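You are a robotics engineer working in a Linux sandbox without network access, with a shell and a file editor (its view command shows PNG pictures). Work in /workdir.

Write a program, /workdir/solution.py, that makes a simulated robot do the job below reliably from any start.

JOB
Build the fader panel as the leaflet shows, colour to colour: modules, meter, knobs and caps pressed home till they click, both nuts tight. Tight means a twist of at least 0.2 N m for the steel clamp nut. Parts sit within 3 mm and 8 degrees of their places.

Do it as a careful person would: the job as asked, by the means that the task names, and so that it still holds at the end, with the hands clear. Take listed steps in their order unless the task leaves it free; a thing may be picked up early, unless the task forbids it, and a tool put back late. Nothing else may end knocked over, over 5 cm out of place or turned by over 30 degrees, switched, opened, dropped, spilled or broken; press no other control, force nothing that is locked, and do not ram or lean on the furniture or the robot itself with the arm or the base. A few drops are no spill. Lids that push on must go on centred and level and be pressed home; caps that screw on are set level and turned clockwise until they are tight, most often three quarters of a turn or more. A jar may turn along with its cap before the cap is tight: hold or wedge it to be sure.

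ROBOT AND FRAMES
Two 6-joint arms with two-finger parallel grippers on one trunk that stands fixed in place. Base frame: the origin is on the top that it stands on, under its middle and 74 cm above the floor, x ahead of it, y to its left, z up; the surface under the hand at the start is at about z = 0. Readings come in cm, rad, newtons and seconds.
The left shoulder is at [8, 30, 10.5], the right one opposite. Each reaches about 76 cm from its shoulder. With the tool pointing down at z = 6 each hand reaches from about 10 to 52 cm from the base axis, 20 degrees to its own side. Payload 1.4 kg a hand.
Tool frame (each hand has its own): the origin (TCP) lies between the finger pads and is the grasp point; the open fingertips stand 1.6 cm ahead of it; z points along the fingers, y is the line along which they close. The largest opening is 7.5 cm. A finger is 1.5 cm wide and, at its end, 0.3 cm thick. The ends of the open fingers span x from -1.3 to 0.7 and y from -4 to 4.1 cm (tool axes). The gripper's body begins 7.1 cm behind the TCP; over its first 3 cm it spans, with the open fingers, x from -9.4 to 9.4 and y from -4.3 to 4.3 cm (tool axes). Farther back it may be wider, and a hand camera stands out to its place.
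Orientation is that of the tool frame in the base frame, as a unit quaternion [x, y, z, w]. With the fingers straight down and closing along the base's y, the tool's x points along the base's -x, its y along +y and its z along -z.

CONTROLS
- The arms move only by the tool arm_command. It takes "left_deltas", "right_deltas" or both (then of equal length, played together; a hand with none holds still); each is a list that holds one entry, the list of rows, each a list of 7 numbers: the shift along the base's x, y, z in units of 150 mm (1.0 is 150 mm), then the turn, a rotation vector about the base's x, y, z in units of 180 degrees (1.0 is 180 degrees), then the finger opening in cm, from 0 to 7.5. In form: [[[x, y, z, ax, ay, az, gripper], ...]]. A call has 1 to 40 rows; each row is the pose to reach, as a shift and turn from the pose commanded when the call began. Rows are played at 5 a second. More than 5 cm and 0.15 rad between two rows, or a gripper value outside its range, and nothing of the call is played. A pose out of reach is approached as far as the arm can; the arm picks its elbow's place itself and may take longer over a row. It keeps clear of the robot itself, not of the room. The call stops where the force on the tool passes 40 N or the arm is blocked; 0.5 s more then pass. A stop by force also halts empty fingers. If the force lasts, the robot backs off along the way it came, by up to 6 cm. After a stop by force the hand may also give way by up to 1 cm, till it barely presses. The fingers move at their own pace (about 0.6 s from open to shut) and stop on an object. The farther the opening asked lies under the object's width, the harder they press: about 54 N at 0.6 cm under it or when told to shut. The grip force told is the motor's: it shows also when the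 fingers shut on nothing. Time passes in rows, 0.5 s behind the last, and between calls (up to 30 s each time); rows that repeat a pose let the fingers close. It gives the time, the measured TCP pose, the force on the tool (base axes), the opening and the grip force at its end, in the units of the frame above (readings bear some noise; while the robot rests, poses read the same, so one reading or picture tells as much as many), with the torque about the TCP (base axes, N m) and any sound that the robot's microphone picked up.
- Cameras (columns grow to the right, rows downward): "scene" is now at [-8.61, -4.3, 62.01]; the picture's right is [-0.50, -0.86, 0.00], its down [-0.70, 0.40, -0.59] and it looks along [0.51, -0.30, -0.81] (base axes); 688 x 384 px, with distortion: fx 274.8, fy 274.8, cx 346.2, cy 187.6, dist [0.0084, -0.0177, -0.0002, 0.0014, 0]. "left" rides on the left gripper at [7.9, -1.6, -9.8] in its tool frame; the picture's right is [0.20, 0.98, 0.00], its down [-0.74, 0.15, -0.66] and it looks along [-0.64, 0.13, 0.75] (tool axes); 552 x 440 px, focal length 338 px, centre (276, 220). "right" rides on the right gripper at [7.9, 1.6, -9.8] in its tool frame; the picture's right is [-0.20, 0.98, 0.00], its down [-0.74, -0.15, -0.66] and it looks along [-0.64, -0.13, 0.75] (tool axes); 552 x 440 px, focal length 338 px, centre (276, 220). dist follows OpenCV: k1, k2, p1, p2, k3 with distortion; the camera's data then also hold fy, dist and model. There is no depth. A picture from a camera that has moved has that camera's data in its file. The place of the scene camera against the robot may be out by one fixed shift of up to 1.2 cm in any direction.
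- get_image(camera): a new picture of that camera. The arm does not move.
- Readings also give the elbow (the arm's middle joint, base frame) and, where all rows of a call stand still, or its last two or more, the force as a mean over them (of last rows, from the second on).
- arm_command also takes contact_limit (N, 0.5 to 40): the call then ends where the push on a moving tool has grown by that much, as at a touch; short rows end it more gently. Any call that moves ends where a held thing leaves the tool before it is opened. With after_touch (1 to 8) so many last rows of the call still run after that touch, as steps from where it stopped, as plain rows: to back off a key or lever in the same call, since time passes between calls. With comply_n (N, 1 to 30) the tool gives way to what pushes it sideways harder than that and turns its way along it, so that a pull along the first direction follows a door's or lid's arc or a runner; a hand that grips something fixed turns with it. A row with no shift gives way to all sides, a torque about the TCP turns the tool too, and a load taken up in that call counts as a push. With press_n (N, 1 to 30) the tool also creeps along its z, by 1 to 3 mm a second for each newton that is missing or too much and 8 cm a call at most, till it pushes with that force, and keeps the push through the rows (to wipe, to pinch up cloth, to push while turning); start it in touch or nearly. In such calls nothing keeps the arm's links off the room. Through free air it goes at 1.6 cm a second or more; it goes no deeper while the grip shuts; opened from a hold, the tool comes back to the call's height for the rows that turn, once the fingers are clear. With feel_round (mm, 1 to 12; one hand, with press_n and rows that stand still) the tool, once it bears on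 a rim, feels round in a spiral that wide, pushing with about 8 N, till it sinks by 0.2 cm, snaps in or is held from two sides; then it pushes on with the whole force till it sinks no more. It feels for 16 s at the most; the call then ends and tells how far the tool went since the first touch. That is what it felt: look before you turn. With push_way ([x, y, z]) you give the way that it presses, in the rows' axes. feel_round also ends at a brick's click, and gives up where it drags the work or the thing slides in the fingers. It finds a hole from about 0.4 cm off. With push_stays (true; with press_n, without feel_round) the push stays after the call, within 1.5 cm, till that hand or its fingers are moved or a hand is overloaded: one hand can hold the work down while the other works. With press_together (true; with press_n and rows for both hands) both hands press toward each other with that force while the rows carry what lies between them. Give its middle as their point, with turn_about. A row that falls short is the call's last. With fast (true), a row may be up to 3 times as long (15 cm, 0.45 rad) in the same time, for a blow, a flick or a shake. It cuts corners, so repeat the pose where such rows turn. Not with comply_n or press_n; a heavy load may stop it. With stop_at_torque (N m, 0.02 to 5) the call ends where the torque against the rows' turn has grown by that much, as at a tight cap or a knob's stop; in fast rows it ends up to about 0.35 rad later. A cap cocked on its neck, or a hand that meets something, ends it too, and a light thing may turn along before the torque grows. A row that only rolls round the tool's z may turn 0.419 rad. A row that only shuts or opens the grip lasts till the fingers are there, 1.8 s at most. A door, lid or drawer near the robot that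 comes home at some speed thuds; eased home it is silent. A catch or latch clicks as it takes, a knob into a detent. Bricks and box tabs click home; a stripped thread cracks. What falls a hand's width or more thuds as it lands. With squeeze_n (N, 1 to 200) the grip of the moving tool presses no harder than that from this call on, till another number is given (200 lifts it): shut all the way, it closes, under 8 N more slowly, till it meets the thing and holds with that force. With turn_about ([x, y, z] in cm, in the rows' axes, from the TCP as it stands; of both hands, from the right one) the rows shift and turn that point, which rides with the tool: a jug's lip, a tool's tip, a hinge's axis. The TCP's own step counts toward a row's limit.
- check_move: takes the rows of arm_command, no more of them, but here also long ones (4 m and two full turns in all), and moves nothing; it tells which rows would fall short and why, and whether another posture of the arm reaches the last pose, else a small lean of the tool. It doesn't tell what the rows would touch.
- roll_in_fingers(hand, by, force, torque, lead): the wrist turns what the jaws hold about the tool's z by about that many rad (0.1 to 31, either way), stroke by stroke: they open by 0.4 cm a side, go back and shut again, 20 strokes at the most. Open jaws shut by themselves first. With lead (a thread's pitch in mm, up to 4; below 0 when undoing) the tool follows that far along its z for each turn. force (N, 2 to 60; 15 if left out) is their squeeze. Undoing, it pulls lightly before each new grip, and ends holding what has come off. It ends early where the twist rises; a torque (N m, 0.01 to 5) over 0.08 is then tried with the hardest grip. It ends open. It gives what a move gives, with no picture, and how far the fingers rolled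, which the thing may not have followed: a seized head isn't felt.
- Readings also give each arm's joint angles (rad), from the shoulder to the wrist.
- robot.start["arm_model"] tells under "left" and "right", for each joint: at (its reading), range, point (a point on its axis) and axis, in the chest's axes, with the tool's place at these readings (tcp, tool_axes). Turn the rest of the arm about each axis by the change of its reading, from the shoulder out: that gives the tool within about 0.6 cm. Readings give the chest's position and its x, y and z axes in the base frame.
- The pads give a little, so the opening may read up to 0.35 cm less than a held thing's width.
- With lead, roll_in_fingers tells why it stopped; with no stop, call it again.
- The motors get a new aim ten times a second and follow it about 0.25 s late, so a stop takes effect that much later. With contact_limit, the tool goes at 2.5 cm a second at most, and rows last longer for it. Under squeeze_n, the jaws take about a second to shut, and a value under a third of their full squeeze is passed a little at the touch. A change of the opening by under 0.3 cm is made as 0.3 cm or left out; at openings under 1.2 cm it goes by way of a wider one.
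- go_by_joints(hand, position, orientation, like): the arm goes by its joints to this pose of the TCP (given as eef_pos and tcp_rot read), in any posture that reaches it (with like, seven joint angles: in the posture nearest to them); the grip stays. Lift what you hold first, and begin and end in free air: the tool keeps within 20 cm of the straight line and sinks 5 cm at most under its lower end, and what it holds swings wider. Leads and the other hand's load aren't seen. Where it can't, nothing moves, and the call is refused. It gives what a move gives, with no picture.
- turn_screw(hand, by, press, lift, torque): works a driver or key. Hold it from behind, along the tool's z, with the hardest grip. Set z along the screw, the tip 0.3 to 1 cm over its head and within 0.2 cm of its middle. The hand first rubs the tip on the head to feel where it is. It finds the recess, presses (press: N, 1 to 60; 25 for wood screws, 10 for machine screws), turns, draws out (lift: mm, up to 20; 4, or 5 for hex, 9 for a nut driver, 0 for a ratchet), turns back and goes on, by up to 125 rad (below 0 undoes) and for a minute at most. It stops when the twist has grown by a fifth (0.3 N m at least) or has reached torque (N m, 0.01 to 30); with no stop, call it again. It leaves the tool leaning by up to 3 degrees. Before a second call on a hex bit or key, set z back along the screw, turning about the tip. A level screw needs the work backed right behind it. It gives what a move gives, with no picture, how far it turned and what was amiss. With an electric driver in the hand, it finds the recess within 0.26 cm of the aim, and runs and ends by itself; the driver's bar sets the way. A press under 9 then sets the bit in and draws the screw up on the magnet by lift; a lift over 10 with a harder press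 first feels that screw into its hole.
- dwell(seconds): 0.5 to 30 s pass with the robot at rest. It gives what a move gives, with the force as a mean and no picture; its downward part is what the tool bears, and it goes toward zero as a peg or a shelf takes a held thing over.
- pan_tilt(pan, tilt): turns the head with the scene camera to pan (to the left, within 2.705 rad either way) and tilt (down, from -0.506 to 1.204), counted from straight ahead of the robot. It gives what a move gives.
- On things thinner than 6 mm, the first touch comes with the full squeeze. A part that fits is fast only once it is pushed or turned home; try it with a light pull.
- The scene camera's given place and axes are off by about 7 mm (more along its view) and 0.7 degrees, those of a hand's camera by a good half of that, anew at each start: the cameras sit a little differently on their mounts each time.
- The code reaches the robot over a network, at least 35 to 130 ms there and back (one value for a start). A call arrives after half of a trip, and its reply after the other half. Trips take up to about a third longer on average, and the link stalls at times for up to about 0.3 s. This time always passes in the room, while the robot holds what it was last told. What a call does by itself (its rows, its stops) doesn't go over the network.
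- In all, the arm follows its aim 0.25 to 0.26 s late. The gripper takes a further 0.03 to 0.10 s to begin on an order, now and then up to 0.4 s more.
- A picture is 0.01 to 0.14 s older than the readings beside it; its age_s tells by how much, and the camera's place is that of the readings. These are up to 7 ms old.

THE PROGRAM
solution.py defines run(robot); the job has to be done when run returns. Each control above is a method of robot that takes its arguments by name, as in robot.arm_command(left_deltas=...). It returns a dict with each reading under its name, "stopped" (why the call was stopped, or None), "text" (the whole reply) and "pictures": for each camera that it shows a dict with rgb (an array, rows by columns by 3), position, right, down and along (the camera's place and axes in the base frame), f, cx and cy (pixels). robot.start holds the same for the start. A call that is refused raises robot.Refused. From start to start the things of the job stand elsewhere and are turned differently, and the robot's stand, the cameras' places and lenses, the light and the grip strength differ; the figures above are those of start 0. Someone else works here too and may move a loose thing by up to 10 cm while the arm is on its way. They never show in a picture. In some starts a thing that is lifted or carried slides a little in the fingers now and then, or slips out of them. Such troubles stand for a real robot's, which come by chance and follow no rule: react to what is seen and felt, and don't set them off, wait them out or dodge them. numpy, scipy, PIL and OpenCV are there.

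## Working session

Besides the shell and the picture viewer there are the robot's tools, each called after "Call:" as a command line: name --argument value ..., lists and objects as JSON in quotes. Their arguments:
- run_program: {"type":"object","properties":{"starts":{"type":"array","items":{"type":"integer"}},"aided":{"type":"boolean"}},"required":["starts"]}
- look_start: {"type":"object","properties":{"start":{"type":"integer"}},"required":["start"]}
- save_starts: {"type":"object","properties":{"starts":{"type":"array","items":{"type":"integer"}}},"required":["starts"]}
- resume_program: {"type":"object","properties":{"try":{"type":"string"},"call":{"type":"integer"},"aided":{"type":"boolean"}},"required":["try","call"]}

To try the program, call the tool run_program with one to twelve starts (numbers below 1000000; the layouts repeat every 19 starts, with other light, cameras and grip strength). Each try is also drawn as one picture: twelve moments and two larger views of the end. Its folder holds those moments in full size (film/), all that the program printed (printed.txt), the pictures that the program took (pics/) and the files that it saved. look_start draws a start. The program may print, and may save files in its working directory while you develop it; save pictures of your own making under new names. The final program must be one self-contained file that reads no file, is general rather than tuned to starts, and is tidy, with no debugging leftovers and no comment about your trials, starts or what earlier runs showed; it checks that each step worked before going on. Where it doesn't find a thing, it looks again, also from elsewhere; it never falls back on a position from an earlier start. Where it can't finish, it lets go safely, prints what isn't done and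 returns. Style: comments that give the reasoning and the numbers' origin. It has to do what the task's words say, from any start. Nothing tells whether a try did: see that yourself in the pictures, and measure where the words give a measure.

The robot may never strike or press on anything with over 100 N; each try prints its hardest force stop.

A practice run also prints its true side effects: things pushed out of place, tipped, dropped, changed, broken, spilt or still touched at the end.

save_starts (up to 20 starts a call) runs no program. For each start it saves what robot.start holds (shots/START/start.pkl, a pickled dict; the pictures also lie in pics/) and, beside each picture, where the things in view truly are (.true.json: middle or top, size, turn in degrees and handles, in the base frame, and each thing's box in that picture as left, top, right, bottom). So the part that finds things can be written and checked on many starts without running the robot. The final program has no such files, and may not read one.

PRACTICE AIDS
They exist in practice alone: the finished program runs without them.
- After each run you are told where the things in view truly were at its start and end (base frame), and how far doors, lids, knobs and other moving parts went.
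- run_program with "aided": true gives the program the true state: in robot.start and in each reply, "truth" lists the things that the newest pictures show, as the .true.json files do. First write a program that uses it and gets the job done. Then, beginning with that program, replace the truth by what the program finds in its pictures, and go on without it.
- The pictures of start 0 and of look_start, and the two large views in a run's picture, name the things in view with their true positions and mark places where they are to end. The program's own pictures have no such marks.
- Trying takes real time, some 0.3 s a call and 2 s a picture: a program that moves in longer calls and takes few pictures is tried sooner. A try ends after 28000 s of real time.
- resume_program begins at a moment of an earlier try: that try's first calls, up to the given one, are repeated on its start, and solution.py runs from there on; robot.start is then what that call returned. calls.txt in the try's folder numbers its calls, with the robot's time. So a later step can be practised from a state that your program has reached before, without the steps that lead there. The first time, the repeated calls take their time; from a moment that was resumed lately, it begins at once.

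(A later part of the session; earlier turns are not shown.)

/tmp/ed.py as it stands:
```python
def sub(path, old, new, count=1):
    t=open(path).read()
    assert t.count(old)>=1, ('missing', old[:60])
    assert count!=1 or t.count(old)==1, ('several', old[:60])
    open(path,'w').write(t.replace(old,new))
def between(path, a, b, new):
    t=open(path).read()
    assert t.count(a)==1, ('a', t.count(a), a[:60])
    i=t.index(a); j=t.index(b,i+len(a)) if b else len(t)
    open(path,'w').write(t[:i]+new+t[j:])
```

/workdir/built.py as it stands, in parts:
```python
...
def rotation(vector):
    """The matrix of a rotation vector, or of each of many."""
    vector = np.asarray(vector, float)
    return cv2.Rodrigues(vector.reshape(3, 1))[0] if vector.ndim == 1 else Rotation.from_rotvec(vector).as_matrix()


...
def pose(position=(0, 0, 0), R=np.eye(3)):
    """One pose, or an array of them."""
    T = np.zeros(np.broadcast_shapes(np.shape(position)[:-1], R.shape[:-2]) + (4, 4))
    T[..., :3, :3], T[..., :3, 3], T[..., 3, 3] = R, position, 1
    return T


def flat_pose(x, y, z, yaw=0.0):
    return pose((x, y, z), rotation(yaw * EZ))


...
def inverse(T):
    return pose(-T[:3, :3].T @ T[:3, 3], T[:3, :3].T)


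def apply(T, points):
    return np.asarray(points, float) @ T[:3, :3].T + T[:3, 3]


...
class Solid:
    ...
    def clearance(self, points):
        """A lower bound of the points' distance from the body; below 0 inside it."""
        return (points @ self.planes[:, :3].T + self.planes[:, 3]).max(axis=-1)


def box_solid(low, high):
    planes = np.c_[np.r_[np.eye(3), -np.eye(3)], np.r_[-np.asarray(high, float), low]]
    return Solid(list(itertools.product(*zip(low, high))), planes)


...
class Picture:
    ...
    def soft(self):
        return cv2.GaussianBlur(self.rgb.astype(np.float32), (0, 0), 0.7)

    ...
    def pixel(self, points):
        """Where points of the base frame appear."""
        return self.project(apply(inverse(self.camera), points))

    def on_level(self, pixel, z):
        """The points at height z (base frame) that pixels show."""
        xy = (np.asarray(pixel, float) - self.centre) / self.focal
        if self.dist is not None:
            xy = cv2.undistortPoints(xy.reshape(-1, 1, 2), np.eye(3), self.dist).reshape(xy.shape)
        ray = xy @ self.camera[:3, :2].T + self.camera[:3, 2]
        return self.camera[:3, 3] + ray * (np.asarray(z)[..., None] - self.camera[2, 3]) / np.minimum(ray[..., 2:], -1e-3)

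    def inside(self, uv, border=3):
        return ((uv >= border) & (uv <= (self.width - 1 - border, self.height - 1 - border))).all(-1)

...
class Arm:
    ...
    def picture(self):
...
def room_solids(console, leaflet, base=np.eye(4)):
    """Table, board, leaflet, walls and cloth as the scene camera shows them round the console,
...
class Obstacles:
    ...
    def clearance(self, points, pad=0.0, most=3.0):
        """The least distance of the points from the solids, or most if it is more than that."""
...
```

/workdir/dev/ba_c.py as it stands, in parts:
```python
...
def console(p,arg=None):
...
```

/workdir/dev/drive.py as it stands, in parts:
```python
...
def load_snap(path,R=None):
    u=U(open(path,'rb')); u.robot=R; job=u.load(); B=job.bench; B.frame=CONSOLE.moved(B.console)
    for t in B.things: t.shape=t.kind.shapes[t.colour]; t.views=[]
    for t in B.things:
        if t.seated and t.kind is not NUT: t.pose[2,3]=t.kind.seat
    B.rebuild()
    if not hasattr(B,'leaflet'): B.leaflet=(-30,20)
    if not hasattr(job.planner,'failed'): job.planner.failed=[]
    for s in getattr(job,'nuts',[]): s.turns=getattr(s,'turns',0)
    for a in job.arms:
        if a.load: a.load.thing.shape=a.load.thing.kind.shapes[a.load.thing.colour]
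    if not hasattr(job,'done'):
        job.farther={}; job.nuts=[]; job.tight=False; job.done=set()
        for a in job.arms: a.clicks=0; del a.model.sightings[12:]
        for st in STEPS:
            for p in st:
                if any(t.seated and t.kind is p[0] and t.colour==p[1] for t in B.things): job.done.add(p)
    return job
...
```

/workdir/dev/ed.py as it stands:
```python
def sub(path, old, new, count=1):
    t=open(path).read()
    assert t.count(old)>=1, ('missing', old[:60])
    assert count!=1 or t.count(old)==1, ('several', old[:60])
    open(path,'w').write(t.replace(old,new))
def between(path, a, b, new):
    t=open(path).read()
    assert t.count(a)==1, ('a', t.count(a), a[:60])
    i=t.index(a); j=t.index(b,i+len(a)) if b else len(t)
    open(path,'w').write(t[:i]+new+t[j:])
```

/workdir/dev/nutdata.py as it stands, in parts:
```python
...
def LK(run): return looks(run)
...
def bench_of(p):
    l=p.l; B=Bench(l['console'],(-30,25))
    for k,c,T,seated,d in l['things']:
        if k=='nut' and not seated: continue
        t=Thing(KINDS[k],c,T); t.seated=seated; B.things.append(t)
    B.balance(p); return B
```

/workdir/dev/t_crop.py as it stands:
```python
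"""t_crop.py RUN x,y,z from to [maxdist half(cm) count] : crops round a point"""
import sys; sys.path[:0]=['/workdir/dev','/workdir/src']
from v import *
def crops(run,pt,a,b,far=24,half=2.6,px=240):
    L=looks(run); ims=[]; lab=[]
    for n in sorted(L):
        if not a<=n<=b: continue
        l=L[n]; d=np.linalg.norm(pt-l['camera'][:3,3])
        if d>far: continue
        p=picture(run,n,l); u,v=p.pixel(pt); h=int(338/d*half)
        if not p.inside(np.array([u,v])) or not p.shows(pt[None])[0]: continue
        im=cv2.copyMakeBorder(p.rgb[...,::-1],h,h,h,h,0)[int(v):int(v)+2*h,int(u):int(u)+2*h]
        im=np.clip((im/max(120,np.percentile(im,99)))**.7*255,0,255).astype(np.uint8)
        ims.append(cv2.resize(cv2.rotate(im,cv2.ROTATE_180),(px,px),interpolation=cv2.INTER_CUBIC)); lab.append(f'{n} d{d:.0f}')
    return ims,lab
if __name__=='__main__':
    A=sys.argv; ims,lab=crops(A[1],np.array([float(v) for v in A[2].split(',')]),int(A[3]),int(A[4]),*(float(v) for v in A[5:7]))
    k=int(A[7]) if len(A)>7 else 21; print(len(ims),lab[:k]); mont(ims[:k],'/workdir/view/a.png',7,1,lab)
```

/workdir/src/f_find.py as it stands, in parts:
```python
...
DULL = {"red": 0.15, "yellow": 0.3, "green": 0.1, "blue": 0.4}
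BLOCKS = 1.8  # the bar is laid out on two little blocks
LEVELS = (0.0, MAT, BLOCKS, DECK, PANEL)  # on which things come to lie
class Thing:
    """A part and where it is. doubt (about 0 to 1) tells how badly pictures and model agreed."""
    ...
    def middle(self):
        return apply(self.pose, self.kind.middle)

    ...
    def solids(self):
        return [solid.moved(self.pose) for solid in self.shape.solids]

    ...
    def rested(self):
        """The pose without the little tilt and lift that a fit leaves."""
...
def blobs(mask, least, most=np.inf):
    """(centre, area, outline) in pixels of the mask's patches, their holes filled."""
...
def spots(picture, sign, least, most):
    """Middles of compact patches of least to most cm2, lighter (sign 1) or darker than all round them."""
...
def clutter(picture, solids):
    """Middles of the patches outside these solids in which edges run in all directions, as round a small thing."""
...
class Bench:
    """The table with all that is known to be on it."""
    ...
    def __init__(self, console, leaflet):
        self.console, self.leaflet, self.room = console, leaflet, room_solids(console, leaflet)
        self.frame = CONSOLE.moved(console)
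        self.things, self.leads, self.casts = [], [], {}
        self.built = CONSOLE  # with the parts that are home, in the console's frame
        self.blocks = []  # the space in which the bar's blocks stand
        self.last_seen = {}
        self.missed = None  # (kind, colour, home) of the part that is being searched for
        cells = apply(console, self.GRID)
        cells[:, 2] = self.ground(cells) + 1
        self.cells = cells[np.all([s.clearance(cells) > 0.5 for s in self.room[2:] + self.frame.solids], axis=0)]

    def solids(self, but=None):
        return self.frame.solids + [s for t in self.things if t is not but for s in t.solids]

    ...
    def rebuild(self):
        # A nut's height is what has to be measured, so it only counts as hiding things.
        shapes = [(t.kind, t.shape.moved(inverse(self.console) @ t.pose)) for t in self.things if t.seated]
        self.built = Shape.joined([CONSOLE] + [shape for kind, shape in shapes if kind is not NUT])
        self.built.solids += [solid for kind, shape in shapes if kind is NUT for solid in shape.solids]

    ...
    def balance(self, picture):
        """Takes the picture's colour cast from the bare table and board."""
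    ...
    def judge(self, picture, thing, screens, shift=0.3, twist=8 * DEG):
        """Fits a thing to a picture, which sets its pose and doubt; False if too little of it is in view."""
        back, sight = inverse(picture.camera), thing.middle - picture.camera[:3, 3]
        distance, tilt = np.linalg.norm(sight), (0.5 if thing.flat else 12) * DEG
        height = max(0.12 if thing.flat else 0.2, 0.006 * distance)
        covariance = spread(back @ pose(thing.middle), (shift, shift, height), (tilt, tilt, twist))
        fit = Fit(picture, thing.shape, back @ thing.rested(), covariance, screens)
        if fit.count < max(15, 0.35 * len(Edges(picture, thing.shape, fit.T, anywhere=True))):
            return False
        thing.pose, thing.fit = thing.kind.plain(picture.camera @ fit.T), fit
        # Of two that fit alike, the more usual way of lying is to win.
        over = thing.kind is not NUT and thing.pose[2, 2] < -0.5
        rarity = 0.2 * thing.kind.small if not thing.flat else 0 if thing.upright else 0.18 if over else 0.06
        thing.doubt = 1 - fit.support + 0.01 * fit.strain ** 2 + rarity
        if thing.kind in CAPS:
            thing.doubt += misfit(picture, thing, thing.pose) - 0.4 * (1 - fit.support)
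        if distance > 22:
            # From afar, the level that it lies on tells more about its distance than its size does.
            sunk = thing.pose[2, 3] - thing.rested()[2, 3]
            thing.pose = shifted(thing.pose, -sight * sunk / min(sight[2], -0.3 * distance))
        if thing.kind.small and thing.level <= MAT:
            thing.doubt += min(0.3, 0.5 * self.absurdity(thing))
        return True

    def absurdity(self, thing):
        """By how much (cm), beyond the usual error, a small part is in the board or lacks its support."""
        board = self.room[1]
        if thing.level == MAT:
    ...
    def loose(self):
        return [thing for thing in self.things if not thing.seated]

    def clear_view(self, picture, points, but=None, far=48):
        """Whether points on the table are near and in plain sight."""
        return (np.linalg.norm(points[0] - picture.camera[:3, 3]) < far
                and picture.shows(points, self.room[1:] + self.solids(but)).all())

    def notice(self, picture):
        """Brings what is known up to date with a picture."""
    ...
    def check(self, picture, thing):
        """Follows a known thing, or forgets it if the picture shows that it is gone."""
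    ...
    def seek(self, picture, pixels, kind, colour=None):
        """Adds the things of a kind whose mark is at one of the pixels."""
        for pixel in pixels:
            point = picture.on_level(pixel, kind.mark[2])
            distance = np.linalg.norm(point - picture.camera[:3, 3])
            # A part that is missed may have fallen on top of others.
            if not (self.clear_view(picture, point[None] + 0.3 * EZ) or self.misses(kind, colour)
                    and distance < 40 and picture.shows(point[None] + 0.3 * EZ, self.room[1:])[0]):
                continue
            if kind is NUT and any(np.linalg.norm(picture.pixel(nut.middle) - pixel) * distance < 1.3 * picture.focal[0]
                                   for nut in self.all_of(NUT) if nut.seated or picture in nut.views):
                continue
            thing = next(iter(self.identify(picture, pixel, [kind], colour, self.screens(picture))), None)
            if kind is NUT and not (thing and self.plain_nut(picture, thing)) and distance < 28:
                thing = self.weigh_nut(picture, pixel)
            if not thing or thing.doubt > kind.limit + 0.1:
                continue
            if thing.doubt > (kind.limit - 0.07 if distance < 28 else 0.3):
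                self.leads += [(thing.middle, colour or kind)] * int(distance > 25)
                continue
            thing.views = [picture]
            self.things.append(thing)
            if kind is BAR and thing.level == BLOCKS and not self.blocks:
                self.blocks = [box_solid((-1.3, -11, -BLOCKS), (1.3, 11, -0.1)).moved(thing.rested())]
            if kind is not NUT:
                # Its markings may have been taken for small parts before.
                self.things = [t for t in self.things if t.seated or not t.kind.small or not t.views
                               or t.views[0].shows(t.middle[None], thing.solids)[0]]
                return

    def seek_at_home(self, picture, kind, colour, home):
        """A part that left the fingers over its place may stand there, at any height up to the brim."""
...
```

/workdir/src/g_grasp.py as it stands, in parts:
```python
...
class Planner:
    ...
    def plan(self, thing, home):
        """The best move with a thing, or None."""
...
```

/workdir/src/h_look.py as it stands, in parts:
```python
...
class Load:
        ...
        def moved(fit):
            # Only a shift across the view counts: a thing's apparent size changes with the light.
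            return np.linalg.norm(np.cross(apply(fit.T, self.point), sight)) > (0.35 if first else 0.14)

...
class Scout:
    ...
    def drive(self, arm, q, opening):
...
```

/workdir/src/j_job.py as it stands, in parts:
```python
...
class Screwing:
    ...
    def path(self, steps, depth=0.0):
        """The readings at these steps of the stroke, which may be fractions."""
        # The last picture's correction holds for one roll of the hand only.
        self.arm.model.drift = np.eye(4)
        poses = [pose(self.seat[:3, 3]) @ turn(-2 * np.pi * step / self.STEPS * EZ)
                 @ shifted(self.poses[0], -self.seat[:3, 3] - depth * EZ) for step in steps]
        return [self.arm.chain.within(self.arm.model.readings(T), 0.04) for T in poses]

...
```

```bash
cd /workdir/dev && python - <<'EOF'
from ed import *
sub('/workdir/dev/drive.py',"    if not hasattr(job.planner,'failed')","    B.missed=getattr(B,'missed',None); job.shunned=getattr(job,'shunned',[])\n    if not hasattr(job.planner,'failed')")
EOF
cat > t_big2.py <<'EOF'
import sys; sys.path[:0]=['/workdir/dev','/workdir/src']
from drive import *
job=load_snap('/workdir/runs/042_start19/snap_803.pkl'); B=job.bench
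home=B.console@flat_pose(0,BAY_Y['blue'],MODULE.seat)
print(B.console[:3,3],[str(t) for t in B.things if not t.kind.small])
for mid,tilt,yaw in [((33.2,-1.9,4.4),-66,0),((33.2,-1.9,4.4),66,0),((30,14,2.9),84,20),((30,14,2.9),-84,70),((30,-14,6.4),84,10),((30,-14,6.6),0,40),((30,-16,6.6),10,90),((30,14,3),170,20)]:
    R=rotation(yaw*DEG*EZ)@rotation(tilt*DEG*EX)
    t=Thing(MODULE,'blue',pose(np.array(mid)-R@MODULE.middle,R),flat=False)
    t0=time.time(); m=job.planner.plan(t,home)
    print(mid,tilt,yaw,'axis',R[:,2],'low',apply(t.pose,MODULE.corners)[:,2].min().round(2),m and (m.arm.hand,m.direct,round(m.cost,1),m.width,np.degrees(np.arccos(-m.pick[2,2])).round()),round(time.time()-t0,1))
EOF
python t_big2.py
```

```text
[ 28.99 -15.4    0.  ] ['clamp bar', 'red module', 'yellow module', 'green module', 'meter']
(33.2, -1.9, 4.4) -66 0 axis [0.   0.91 0.41] low 1.94 ('left', False, 6.2, 1.92, 36.0) 1.4
(33.2, -1.9, 4.4) 66 0 axis [ 0.   -0.91  0.41] low 1.94 ('right', False, 6.6, 1.92, 30.0) 2.3
(30, 14, 2.9) 84 20 axis [ 0.34 -0.93  0.1 ] low 0.91 ('right', False, 7.3, 1.92, 36.0) 0.8
(30, 14, 2.9) -84 70 axis [-0.93  0.34  0.1 ] low 0.91 ('left', False, 7.4, 1.92, 36.0) 0.4
(30, -14, 6.4) 84 10 axis [ 0.17 -0.98  0.1 ] low 4.41 ('right', False, 7.0, 1.92, 36.0) 0.4
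(30, -14, 6.6) 0 40 axis [0. 0. 1.] low 4.54 ('right', True, 0.2, 2.55, 0.0) 0.0
(30, -16, 6.6) 10 90 axis [ 0.17 -0.    0.98] low 4.27 ('right', True, 1.0, 2.55, 12.0) 0.0
(30, 14, 3) 170 20 axis [ 0.06 -0.16 -0.98] low 0.76 None 0.2
```

```bash
cd /workdir/dev && python t_replay.py 042_start19 1995 2300 2>&1 | tail -20; python - <<'EOF'
from nutdata import *
L=LK('042_start19'); mid=np.array((20.97,2.09,2.27))
for n in sorted(L):
    if 1995<=n<=2300:
        l=L[n]; p=picture('042_start19',n,l); p.l=l; B=bench_of(p)
        d=np.linalg.norm(mid-l['camera'][:3,3])
        if p.inside(p.pixel(mid),5): print(n,round(d),B.clear_view(p,mid[None]+0.8*EZ+1.0*B.AROUND),B.clear_view(p,mid[None]),p.pixel(mid).round(), [(c.round()) for c in clutter(p,B.solids()) if np.linalg.norm(c-p.pixel(mid))<30])
EOF
```

```text
1996 0.3s  leads 1
leads [[47, -57], [48, -11], [43, -11], [43, -23], [47, -57], [47, -12], [17, -58], [48, -23], [43, -23], [44, -40], [51, -39], [43, -23], [48, -24], [48, -11], [48, -24], [44, -41], [47, -11], [48, -23], [48, -24], [38, -56], [47, -11], [48, -12], [48, -11], [41, -58], [43, -11], [48, -11], [15, -56], [51, -39], [47, -12], [48, -24], [48, -11], [38, -55], [42, -58], [48, -11], [47, -11], [44, -41], [8, -34], [5, -36], [37, -55], [20, 1], [20, 3], [20, 2], [20, 2], [45, 10]]
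1996 16 True True [277. 155.] [array([265., 157.])]
1999 21 False True [264.   7.] [array([259.,   0.])]
2005 30 True True [ 82. 120.] [array([ 77., 119.])]
2010 38 True True [90. 15.] [array([105.,  11.])]
2017 49 False False [386. 214.] []
2021 42 True True [499.  42.] [array([522.,  28.])]
2048 49 False False [376. 239.] []
2239 47 False False [400. 214.] []
2275 43 False False [  6. 301.] []
2293 51 False False [499. 359.] []
```

```bash
cd /workdir/dev && python t_crop.py 042_start19 45.5,-17,1.5 1995 2300 45 130 6 && ls ../view
```

```text
18 ['2005 d41', '2044 d38', '2048 d44', '2072 d42', '2085 d39', '2102 d27']
a.png
b.png
c.png
```

View /workdir/view/a.png

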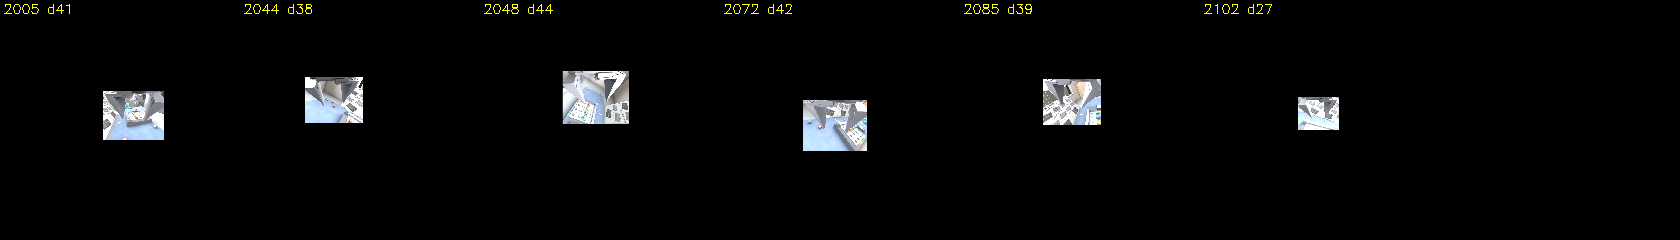

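```bash
cd /workdir/dev && python t_crop.py 042_start19 45.5,-17,1.5 1995 2300 45 12 6
```

```text
18 ['2005 d41', '2044 d38', '2048 d44', '2072 d42', '2085 d39', '2102 d27']
```

View /workdir/view/a.png

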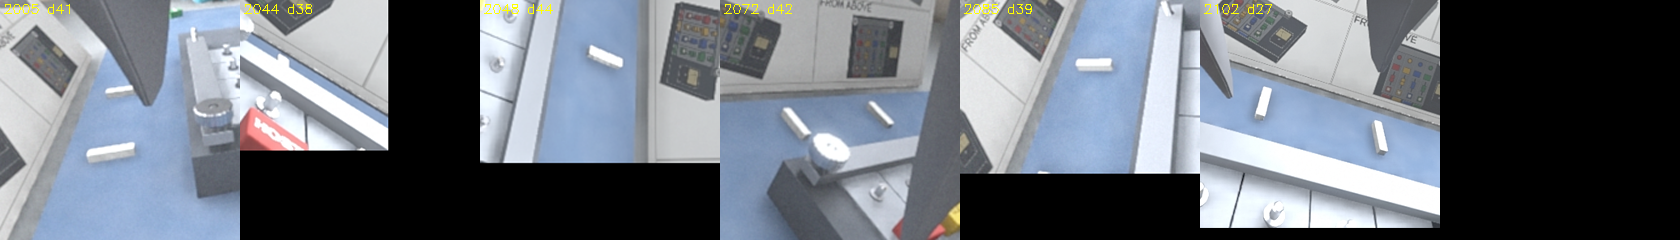

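```bash
cd /workdir/dev && cat > t_blocks.py <<'EOF'
from nutdata import *
for run in ['042_start19','042_start35','042_start36','042_start37','042_start21','042_start27','042_start42','042_start43']:
    L=LK(run); out=[]; bar0=None
    for n in sorted(L):
        l=L[n]; bars=[t for t in l['things'] if t[0]=='clamp bar']
        if bars and not bars[0][3]: bar0=inverse(l['console'])@bars[0][2]
        if not (bars and bars[0][3]) or l['load']: continue
        c=apply(l['console'],(16.5,0,1.8))
        if np.linalg.norm(c-l['camera'][:3,3])>34 or len(out)>8: continue
        p=picture(run,n,l); p.l=l; B=bench_of(p)
        for cen in spots(p,1,1.5,6)+[b[0] for b in blobs(p.soft.min(axis=2)>np.percentile(p.soft.min(axis=2),50)*1.45,60,1500)]:
            P=apply(inverse(l['console']),p.on_level(cen,1.6))
            if abs(P[0]-16.5)<2 and abs(P[1])<13 and B.clear_view(p,p.on_level(cen,1.6)[None]): out.append(P[:2].round(1).tolist())
    print(run,bar0[:2,3].round(1),out)
EOF
python t_blocks.py
```

```text
042_start19 [16.5 -0. ] [[16.6, 4.0], [16.6, 4.0], [16.5, 4.0], [16.5, 4.0], [16.7, 4.0], [16.7, 4.0], [16.5, -8.0], [16.5, -7.9], [16.7, -8.0], [16.7, -8.0]]
042_start35 [ -1.1 -29.9] [[16.5, 4.0], [16.5, 4.0], [15.6, 4.0], [15.6, 4.0], [15.5, 4.0], [15.4, 4.0], [15.5, 4.0], [15.5, 4.0], [15.4, 4.0]]
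042_start36 [16.5 -0. ] [[16.5, 4.1], [16.5, 4.0], [16.6, 4.0], [16.7, 4.0], [16.7, 4.0], [16.7, 4.0], [16.7, 4.0], [16.6, 4.0], [16.7, 4.1]]
042_start37 [  3.9 -30.3] [[16.6, 4.0], [16.6, 4.0], [16.7, -8.2], [14.7, -3.1], [16.7, -8.3], [16.6, -8.2], [14.7, -3.1], [16.7, -8.2], [16.7, -8.2], [16.7, -8.2]]
042_start21 [16.5 -0. ] [[15.2, -8.2], [16.7, 4.0], [16.6, -8.0], [16.6, -8.0], [16.6, 4.2], [16.7, -7.9], [16.6, 4.2], [16.6, -7.9], [16.6, 4.2], [16.6, -7.9]]
042_start27 [16.6 -0.1] [[16.6, -8.2], [16.7, -8.3], [16.7, -8.3], [16.6, -8.3], [16.6, -8.3], [16.6, -8.3], [16.6, -8.3], [16.6, -8.3], [16.6, -8.3]]
042_start42 [16.6 -0.1] [[16.6, 4.0], [16.6, 4.0], [16.7, 3.9], [16.7, 4.0], [16.7, 3.9], [16.6, 4.0], [16.6, 3.9], [16.5, 4.0], [16.7, 3.9], [16.6, 4.0]]
042_start43 [  9.2 -30. ] [[16.4, 4.3], [16.7, -7.8], [16.5, -7.9], [16.5, 4.2], [16.6, 4.2], [17.0, -8.0], [16.6, 4.2], [17.0, -8.0], [16.7, -7.9], [16.3, 4.2]]
```

```bash
cd /workdir/dev && for r in 35 37 43; do grep -n "bar" ../runs/042_start$r/dev.txt | cut -c1-200 | grep -v survey | head -8; done; python - <<'EOF'
from nutdata import *
for run in ['042_start35','042_start37','042_start43']:
    L=LK(run); last=None
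    for n in sorted(L):
        l=L[n]; bars=[((inverse(l['console'])@t[2])[:3,3].round(0).tolist(),t[3]) for t in l['things'] if t[0]=='clamp bar']
        if bars!=last: print(run,n,bars)
        last=bars
EOF
```

```text
171:291 387s ===== None clamp bar cpu 24
172:291 387s  plan clamp bar [ 47.01 -12.83   1.91] 0 0.11 True ('right', True, 0.4, 0, 3.6)
174:294 394s  plan clamp bar [ 46.51 -12.08   2.04] 0 0.1 True ('right', True, 0.2, 0, 3.6)
181:311 416s  plan clamp bar [ 28.63 -42.     1.39] 0 0.04 True ('right', True, 0.3, 0, 3.6)
183:313 421s  plan clamp bar [ 28.61 -42.01   1.41] 0 0.01 True ('right', True, 0.3, 0, 3.6)
192:332 442s  ## dip clamp bar [-0.03 -0.05 -0.83] -0.73 [-0.55  0.76  0.14] [-2.  -1.  -1.6] 0.0
194:335 445s  ## slid clamp bar [ 0.04 -0.   -0.09] -0.03 [ 0.35  0.01 -0.06] [0.  0.2 4.8]
196:340 449s  confirm clamp bar 0.75 42 [ 0.02 -0.01 -0.04] [-0.25  0.09 -0.16]
155:277 374s ===== None clamp bar cpu 29
156:277 374s  plan clamp bar [ 46.82 -13.03   1.44] 0 0.28 True ('right', True, 0.6, 0, 3.6)
158:280 382s  plan clamp bar [ 46.67 -12.55   1.57] 1 0.07 True ('right', True, 1.3, 0, 3.6)
166:299 405s  plan clamp bar [ 34.22 -43.64   1.36] 0 0.11 True ('right', True, 0.2, 0, 3.6)
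168:301 410s  plan clamp bar [ 34.26 -43.77   1.41] 0 0.07 True ('right', True, 0.3, 0, 3.6)
179:321 430s  ## dip clamp bar [-0.07 -0.15 -0.95] -0.84 [-0.68  1.24  0.18] [-2.5 -2.2 -1.8] 0.0
181:324 432s  ## slid clamp bar [0.08 0.03 0.04] 0.59 [-3.27 -0.19 -0.76] [ 0.4 -1.4  2.3]
187:330 437s  ## dip clamp bar [-0.09 -0.11 -0.92] -0.74 [-1.05  1.37  0.01] [-2.  -1.6 -2.7] 0.0
166:295 395s ===== None clamp bar cpu 31
167:295 395s  plan clamp bar [47.32 -4.69  1.44] 0 0.27 True ('right', True, 1.7, 12, 3.6)
169:298 402s  plan clamp bar [47.06 -4.39  2.24] 0 0.02 True ('right', True, 1.5, 12, 3.6)
176:317 429s  plan clamp bar [ 39.64 -34.76   1.51] 0 0.17 True ('right', True, 0.7, 6, 3.6)
178:319 433s  plan clamp bar [ 39.71 -34.74   1.45] 0 0.07 True ('right', True, 0.7, 6, 3.6)
182:326 440s TROUBLE the clamp bar has left the fingers
185:330 447s  plan clamp bar [ 39.86 -34.5    1.54] 0 0.12 True ('right', True, 0.9, 6, 3.6)
187:333 454s  plan clamp bar [ 39.87 -34.72   1.48] 0 0.12 True ('right', True, 0.7, 6, 3.6)
042_start35 10 []
042_start35 38 [([17.0, -0.0, 1.0], False)]
042_start35 210 [([17.0, -1.0, 1.0], False)]
042_start35 302 []
042_start35 311 [([-0.0, -30.0, 1.0], False)]
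042_start35 313 [([-1.0, -30.0, 1.0], False)]
042_start35 321 []
042_start35 345 [([8.0, 0.0, 5.0], True)]
042_start37 10 []
042_start37 45 [([17.0, -0.0, 1.0], False)]
042_start37 290 []
042_start37 299 [([4.0, -30.0, 1.0], False)]
042_start37 308 []
042_start37 343 [([8.0, 0.0, 5.0], True)]
042_start43 10 []
042_start43 35 [([17.0, 0.0, 1.0], False)]
042_start43 307 []
042_start43 317 [([9.0, -30.0, 1.0], False)]
042_start43 330 []
042_start43 333 [([9.0, -30.0, 1.0], False)]
042_start43 343 []
042_start43 373 [([8.0, 0.0, 5.0], True)]
```

```bash
cd /workdir/dev && sed -n 172,182p ../runs/042_start35/dev.txt | cut -c1-220; echo; sed -n 156,167p ../runs/042_start37/dev.txt | cut -c1-220; echo; sed -n 167,186p ../runs/042_start43/dev.txt | cut -c1-220; for d in ../runs/037_* ../runs/042_*; do echo $d $(grep -c "plan clamp bar" $d/dev.txt) $(grep "plan clamp bar" $d/dev.txt | sed -n 2p | cut -c1-100); done
```

```text
291 387s  plan clamp bar [ 47.01 -12.83   1.91] 0 0.11 True ('right', True, 0.4, 0, 3.6)
294 394s    look right 0.69 156 1.3 [ 0.01 -0.02  0.08] [-0.   -0.09  0.01]
294 394s  plan clamp bar [ 46.51 -12.08   2.04] 0 0.1 True ('right', True, 0.2, 0, 3.6)
298 399s  at pick [0.03 0.03 0.04] [2.  1.9 1.1]
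299 400s  gripped 1.97 2.0
302 402s    look right 0.67 160 2.3 [ 0.05 -0.07 -0.08] [-0.1   0.02 -0.02] load 0.99 [-0.07 -0.06  0.96] [-0.24 -0.71 -0.25]
305 410s    look right 0.97 74 1.1 [0.   0.01 0.01] [ 0.02  0.03 -0.06] load 0.99 [-0.01 -0.06  0.95] [-0.08 -0.8  -0.25]
305 410s  lay down at [ 29.19 -42.15   1.62] 1 0.8
311 416s    look right 0.82 87 1.0 [0.03 0.01 0.01] [ 0.02 -0.03 -0.04]
311 416s  plan clamp bar [ 28.63 -42.     1.39] 0 0.04 True ('right', True, 0.3, 0, 3.6)
313 421s    look right 0.81 109 1.2 [0.03 0.02 0.01] [ 0.04 -0.05 -0.03]

277 374s  plan clamp bar [ 46.82 -13.03   1.44] 0 0.28 True ('right', True, 0.6, 0, 3.6)
280 382s    look right 0.8 207 2.5 [-0.06 -0.04  0.09] [ 0.02 -0.02  0.04]
280 382s  plan clamp bar [ 46.67 -12.55   1.57] 1 0.07 True ('right', True, 1.3, 0, 3.6)
282 385s     rest [ -1.   2.  18. -26.  -7.  -2.]
286 388s  at pick [ 0.04 -0.02 -0.04] [-1.2 -1.2 -0.5]
287 390s  gripped 1.94 2.0
290 392s    look right 0.79 200 2.0 [-0.04 -0.07 -0.07] [-0.13  0.11  0.02] load 0.95 [-0.37 -0.09  0.92] [-0.22  0.6  -0.2 ]
293 400s    look right free 0.98 20 load 0.8 [-0.35 -0.06  1.01] [-0.13 -0.19  0.07]
293 400s  lay down at [ 34.8  -43.36   1.63] 1 0.7
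299 405s    look right free 0.98 30
299 405s  plan clamp bar [ 34.22 -43.64   1.36] 0 0.11 True ('right', True, 0.2, 0, 3.6)
301 410s    look right free 0.98 53

295 395s  plan clamp bar [47.32 -4.69  1.44] 0 0.27 True ('right', True, 1.7, 12, 3.6)
298 402s    look right 0.81 244 1.3 [0.04 0.03 0.04] [ 0.02 -0.12 -0.  ]
298 402s  plan clamp bar [47.06 -4.39  2.24] 0 0.02 True ('right', True, 1.5, 12, 3.6)
303 408s  at pick [-0.22 -0.17 -0.29] [ 2.   0.8 -0.1]
304 409s  gripped 1.96 2.0
307 411s    look right 0.81 246 2.6 [ 0.08 -0.1  -0.06] [-0.11 -0.05 -0.12] load 0.96 [-0.25 -0.    1.14] [ 0.06 -0.63 -0.1 ]
311 423s    look right free 0.0 0 load 0.74 [-0.21 -0.    1.17] [ 0.02 -0.79  0.01]
311 423s  lay down at [ 40.2  -34.53   1.67] 1 1.3
317 429s    look right free 0.0 0
317 429s  plan clamp bar [ 39.64 -34.76   1.51] 0 0.17 True ('right', True, 0.7, 6, 3.6)
319 433s    look right free 0.0 0
319 433s  plan clamp bar [ 39.71 -34.74   1.45] 0 0.07 True ('right', True, 0.7, 6, 3.6)
324 438s  at pick [-0.38  0.07 -0.05] [-0.2 -0.3  1.3]
325 439s  gripped 1.95 2.0
326 440s    ! arm_command stopped in row 4 (right hand): the held thing left the tool; the commanded pose is now the measured one []
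326 440s TROUBLE the clamp bar has left the fingers
326 440s  inspect [ 39.78 -34.6    1.  ]
330 447s    look right free 0.87 11
330 447s  plan clamp bar [ 39.86 -34.5    1.54] 0 0.12 True ('right', True, 0.9, 6, 3.6)
333 454s    look right free 0.0 0
../runs/037_start23 2 380 461s plan clamp bar [45.79 -8.22 2.24] 0 0.07 True ('right', True, 1.5, 0, 3.6)
../runs/037_start24 2 286 420s plan clamp bar [45.11 -3.08 2.26] 0 0.01 True ('right', True, 1.5, 12, 3.6)
../runs/037_start26 2 440 512s plan clamp bar [ 46.01 -13.95 2.25] 0 0.04 True ('right', True, 0.3, 0, 3.6)
../runs/037_start30 2 323 436s plan clamp bar [45.62 5.16 2.25] 0 0.03 True ('left', True, 0.9, 6, 3.6)
../runs/037_start31 2 293 405s plan clamp bar [ 47.2 -23.54 2.25] 0 0.04 True ('right', True, 0.3, 0, 3.6)
../runs/037_start32 2 277 394s plan clamp bar [ 46.55 -14.17 2.23] 0 0.03 True ('right', True, 0.3, 0, 3.6)
../runs/037_start33 2 278 375s plan clamp bar [ 47.02 -13.83 2.24] 0 0.02 True ('right', True, 0.3, 0, 3.6)
../runs/037_start34 2 344 435s plan clamp bar [ 47.06 -11.96 2.27] 0 0.09 True ('right', True, 0.2, 0, 3.6)
../runs/042_start19 2 971 1778s plan clamp bar [ 45.48 -15.36 2.23] 0 0.02 True ('right', True, 0.3, 0, 3.6)
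../runs/042_start21 2 287 380s plan clamp bar [ 45.79 -13.3 2.24] 0 0.05 True ('right', True, 0.4, 0, 3.6)
../runs/042_start27 2 312 450s plan clamp bar [46.73 -3.28 2.24] 0 0.02 True ('right', True, 0.7, 6, 3.6)
../runs/042_start35 4 294 394s plan clamp bar [ 46.51 -12.08 2.04] 0 0.1 True ('right', True, 0.2, 0, 3.6)
../runs/042_start36 2 349 414s plan clamp bar [46.38 -8.34 2.23] 0 0.06 True ('right', True, 1.8, 12, 3.6)
../runs/042_start37 4 280 382s plan clamp bar [ 46.67 -12.55 1.57] 1 0.07 True ('right', True, 1.3, 0, 3.6)
../runs/042_start42 2 317 417s plan clamp bar [45.08 -7.64 2.24] 0 0.02 True ('right', True, 1.5, 0, 3.6)
../runs/042_start43 6 298 402s plan clamp bar [47.06 -4.39 2.24] 0 0.02 True ('right', True, 1.5, 12, 3.6)
```

```bash
cd /workdir/dev && python - <<'EOF'
from ed import *
f='/workdir/src/f_find.py'
sub(f,"""        self.blocks = []  # the space in which the bar's blocks stand
""","""        self.blocks = [box_solid((14.5, y - 0.5, MAT), (18.7, y + 0.5, BLOCKS - 0.1)).moved(console) for y in (4, -8)]
""")
sub(f,"BLOCKS = 1.8  # the bar is laid out on two little blocks","BLOCKS = 1.8  # the bar is laid out on two little blocks, which are fixed to the board behind the console")
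sub(f,"""            if kind is BAR and thing.level == BLOCKS and not self.blocks:
                self.blocks = [box_solid((-1.3, -11, -BLOCKS), (1.3, 11, -0.1)).moved(thing.rested())]
""","")
sub(f,"""            thing.doubt += min(0.3, 0.5 * self.absurdity(thing))
""","""            thing.doubt += min(0.3, 0.5 * self.absurdity(thing))
        if thing.kind is BAR:
            shadow = apply(thing.pose, BAR.points) * (1, 1, 0) + 1.3 * EZ
            borne = all(block.clearance(shadow).min() < 0.3 for block in self.blocks)
            thing.doubt += 0.15 * (borne != (thing.level == BLOCKS))
""")
sub('/workdir/dev/drive.py',"    B.missed=getattr","    B.blocks=Bench(B.console,(-30,20)).blocks; B.missed=getattr")
EOF
cat > t_rbar.py <<'EOF'
from nutdata import *
import time
for run in ['042_start35','042_start37','042_start43','042_start21']:
    L=LK(run); B=None; last=None
    for n in sorted(L):
        l=L[n]
        if n>300 or l['load'] or n<35: continue
        p=picture(run,n,l); p.l=l
        if B is None: B=Bench(l['console'],(-25.3,19.3))
        B.things=[t for t in B.things if t.kind is BAR]
        B.balance(p)
        for t in list(B.things): B.check(p,t)
        if not B.things: B.seek(p,spots(p,-1,0.08,0.6),BAR)
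        txt=[(t.middle.round(1).tolist(),round(t.doubt,2)) for t in B.things]
        if txt!=last: print(run,n,txt)
        last=txt
EOF
python t_rbar.py
```

```text
042_start35 35 [([46.1, -11.8, 2.2], 0.16)]
042_start35 48 [([46.5, -12.3, 2.2], 0.08)]
042_start35 55 [([46.5, -12.3, 2.2], 0.07)]
042_start35 71 [([46.5, -12.3, 2.2], 0.29)]
042_start35 94 [([46.5, -12.3, 2.2], 0.07)]
042_start35 129 [([46.5, -12.3, 2.2], 0.15)]
042_start35 170 [([46.5, -12.3, 2.2], 0.07)]
042_start35 199 [([46.5, -12.2, 2.2], 0.08)]
042_start35 202 [([46.5, -12.3, 2.2], 0.12)]
042_start35 260 [([46.5, -12.3, 2.2], 0.06)]
042_start35 294 [([46.5, -12.3, 2.2], 0.01)]
042_start37 36 []
042_start37 42 [([46.6, -13.3, 2.2], 0.18)]
042_start37 54 [([46.6, -13.3, 2.2], 0.03)]
042_start37 58 [([46.6, -13.3, 2.2], 0.1)]
042_start37 80 [([46.6, -13.3, 2.2], 0.09)]
042_start37 90 [([46.6, -13.2, 2.2], 0.23)]
042_start37 141 [([46.6, -13.3, 2.2], 0.09)]
042_start37 175 [([46.6, -13.3, 2.2], 0.02)]
042_start37 211 [([46.6, -13.2, 2.2], 0.09)]
042_start37 214 [([46.6, -13.3, 2.2], 0.09)]
042_start37 243 [([46.6, -13.3, 2.2], 0.1)]
042_start37 277 [([46.6, -13.3, 2.2], 0.02)]
042_start37 280 [([46.6, -13.3, 2.2], 0.03)]
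042_start43 35 []
042_start43 42 [([47.1, -4.5, 2.2], 0.07)]
042_start43 52 [([47.1, -4.5, 2.2], 0.11)]
042_start43 56 [([47.1, -4.5, 2.2], 0.07)]
042_start43 64 [([47.0, -4.5, 2.2], 0.13)]
042_start43 88 [([47.1, -4.5, 2.2], 0.23)]
042_start43 140 [([47.1, -4.5, 2.2], 0.06)]
042_start43 181 [([47.1, -4.5, 2.2], 0.15)]
042_start43 217 [([47.1, -4.5, 2.2], 0.05)]
042_start43 258 [([47.0, -4.5, 2.2], 0.12)]
042_start43 295 [([47.1, -4.5, 2.2], 0.03)]
042_start43 298 [([47.1, -4.4, 2.3], 0.02)]
042_start21 36 []
042_start21 39 [([45.8, -13.3, 2.2], 0.1)]
042_start21 51 [([45.8, -13.3, 2.2], 0.04)]
042_start21 55 [([45.8, -13.3, 2.2], 0.03)]
042_start21 64 [([45.8, -13.3, 2.2], 0.09)]
042_start21 71 [([45.8, -13.3, 2.2], 0.25)]
042_start21 85 [([45.8, -13.3, 2.2], 0.11)]
042_start21 133 [([45.8, -13.3, 2.2], 0.03)]
042_start21 167 [([45.8, -13.2, 2.2], 0.09)]
042_start21 197 [([45.8, -13.2, 2.2], 0.04)]
042_start21 200 [([45.8, -13.3, 2.2], 0.05)]
042_start21 250 [([45.8, -13.3, 2.2], 0.04)]
042_start21 284 [([45.8, -13.3, 2.2], 0.02)]
042_start21 287 [([45.8, -13.3, 2.2], 0.05)]
```

```bash
cd /workdir/dev && cat > t_prof.py <<'EOF'
from nutdata import *
import time,cProfile,pstats
run='042_start35'; L=LK(run)
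for n in (199,):
    l=L[n]; p=picture(run,n,l); p.l=l; B=bench_of(p); B.room=room_solids(B.console,(-25.3,19.3))
    B.missed=(NUT,None,B.console@flat_pose(STUD_X,STUD_Y,NUT.seat))
    cProfile.run('B.notice(p)','/tmp/prof'); pstats.Stats('/tmp/prof').sort_stats('cumtime').print_stats(14)
    print([(str(t),t.middle.round(1),round(t.doubt,2)) for t in B.loose()])
EOF
python t_prof.py | cut -c1-200 | tail -28
```

```text
Fri Jan  1 21:04:55 2027    /tmp/prof

         958727 function calls (956036 primitive calls) in 3.230 seconds

   Ordered by: cumulative time
   List reduced from 307 to 14 due to restriction <14>

   ncalls  tottime  percall  cumtime  percall filename:lineno(function)
        1    0.000    0.000    3.230    3.230 {built-in method builtins.exec}
        1    0.000    0.000    3.230    3.230 <string>:1(<module>)
        1    0.000    0.000    3.230    3.230 /workdir/src/f_find.py:423(notice)
        8    0.002    0.000    2.688    0.336 /workdir/src/f_find.py:363(identify)
      182    0.005    0.000    1.994    0.011 /workdir/src/f_find.py:326(judge)
        4    0.000    0.000    1.994    0.499 /workdir/src/f_find.py:561(notice_caps)
        4    0.000    0.000    1.964    0.491 /workdir/src/f_find.py:582(weigh)
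      182    0.042    0.000    1.776    0.010 /workdir/src/b_vision.py:322(__init__)
        2    0.001    0.000    1.082    0.541 /workdir/src/f_find.py:478(seek)
      200    0.005    0.000    0.833    0.004 /workdir/src/f_find.py:384(guesses)
      110    0.006    0.000    0.811    0.007 /workdir/src/f_find.py:128(agreement)
      116    0.077    0.001    0.806    0.007 /workdir/src/f_find.py:114(traces)
      259    0.427    0.002    0.803    0.003 /workdir/src/b_vision.py:353(search)
     1010    0.113    0.000    0.763    0.001 /workdir/src/b_vision.py:238(__init__)


[('green module', array([29.6,  4.9,  3.1]), 0.15), ('clamp bar', array([ 47.4, -11.4,   1.4]), 0.32), ('meter', array([ 45.7, -29.3,   2.7]), 0.0), ('red fader cap', array([13.3, 18.3,  0.6]), np.flo
```

```bash
cd /workdir/dev && cat > t_home.py <<'EOF'
from nutdata import *
import time,collections
res=collections.defaultdict(list)
for run in sys.argv[1:]:
    L=LK(run)
    for n in sorted(L)[::2]:
        l=L[n]
        if l['load'] or n<100: continue
        if np.linalg.norm(l['camera'][:3,3]-apply(l['console'],(0,0,5)))>32: continue
        p=picture(run,n,l); p.l=l; B=bench_of(p); B.rebuild()
        seated=[t for t in B.things if t.seated]
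        def at(part): return next((t for t in seated if t.kind is part[0] and np.linalg.norm(apply(inverse(B.console),t.pose[:3,3])[:2]-part[2:])<1),None)
        step=next((st for st in STEPS if not all(at(q) for q in st)),STEPS[-1])
        first=next((q for q in step if not at(q)),None)
        for part in step:
            if part is first: continue   # may just have been put in
            home=B.console@flat_pose(part[2],part[3],part[0].seat); t=at(part)
            if np.linalg.norm(home[:3,3]-p.camera[:3,3])>28: continue
            keep=list(B.things); B.things=[x for x in keep if x is not t]; m=len(B.things)
            B.seek_at_home(p,part[0],part[1],home)
            f=B.things[m:]
            res[part[0].name,t is not None].append((run[4:],n,round(float(f[0].doubt),2),round(float(f[0].pose[2,3]-part[0].seat),1)) if f else None)
            B.things=keep
for k,v in sorted(res.items()): print(k,len(v),'found',sum(x is not None for x in v),[x for x in v if x][:8])
EOF
python t_home.py 042_start21 042_start36 042_start42 2>&1 | cut -c1-400
```

```text
('fader cap', False) 11 found 0 []
('fader cap', True) 7 found 6 [('start21', 1036, 0.24, -0.0), ('start21', 1036, 0.24, 0.0), ('start36', 1013, 0.27, -0.0), ('start36', 1013, 0.26, 0.0), ('start42', 1054, 0.24, 0.0), ('start42', 1054, 0.22, -0.0)]
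('keycap', False) 17 found 0 []
('keycap', True) 14 found 2 [('start42', 1207, 0.21, 0.1), ('start42', 1251, 0.29, 0.0)]
('knob', False) 102 found 0 []
('knob', True) 11 found 3 [('start21', 893, 0.38, 0.1), ('start36', 860, 0.34, 0.0), ('start42', 921, 0.34, 0.0)]
('module', False) 10 found 0 []
('module', True) 17 found 6 [('start21', 200, 0.18, 0.0), ('start21', 250, 0.13, -0.0), ('start21', 250, 0.08, 0.0), ('start36', 161, 0.13, -0.1), ('start42', 233, 0.13, -0.0), ('start42', 233, 0.21, -0.0)]
('nut', True) 22 found 21 [('start21', 356, 0.47, 0.6), ('start21', 372, 0.45, 0.6), ('start21', 389, 0.45, 0.5), ('start21', 406, 0.46, 0.5), ('start21', 422, 0.47, 0.4), ('start21', 440, 0.49, 0.4), ('start21', 457, 0.47, 0.3), ('start21', 474, 0.47, 0.3)]
```

```bash
cd /workdir/dev && sed 's/if part is first: continue.*/if part[0] not in (NUT,BAR,METER): continue/' t_home.py > /tmp/t_home2.py && cp /tmp/t_home2.py t_home2.py && python t_home2.py 042_start21 042_start36 042_start42 042_start27 2>&1 | cut -c1-500; rm t_home2.py
```

```text
('clamp bar', False) 4 found 2 [('start21', 316, 0.15, 0.3), ('start42', 344, 0.16, 0.1)]
('meter', False) 6 found 2 [('start21', 284, 0.12, 0.1), ('start36', 346, 0.15, 0.1)]
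('nut', False) 32 found 2 [('start42', 613, 0.42, 0.7), ('start27', 378, 0.37, 0.8)]
('nut', True) 30 found 28 [('start21', 356, 0.47, 0.6), ('start21', 372, 0.45, 0.6), ('start21', 389, 0.45, 0.5), ('start21', 406, 0.46, 0.5), ('start21', 422, 0.47, 0.4), ('start21', 440, 0.49, 0.4), ('start21', 457, 0.47, 0.3), ('start21', 474, 0.47, 0.3)]
```

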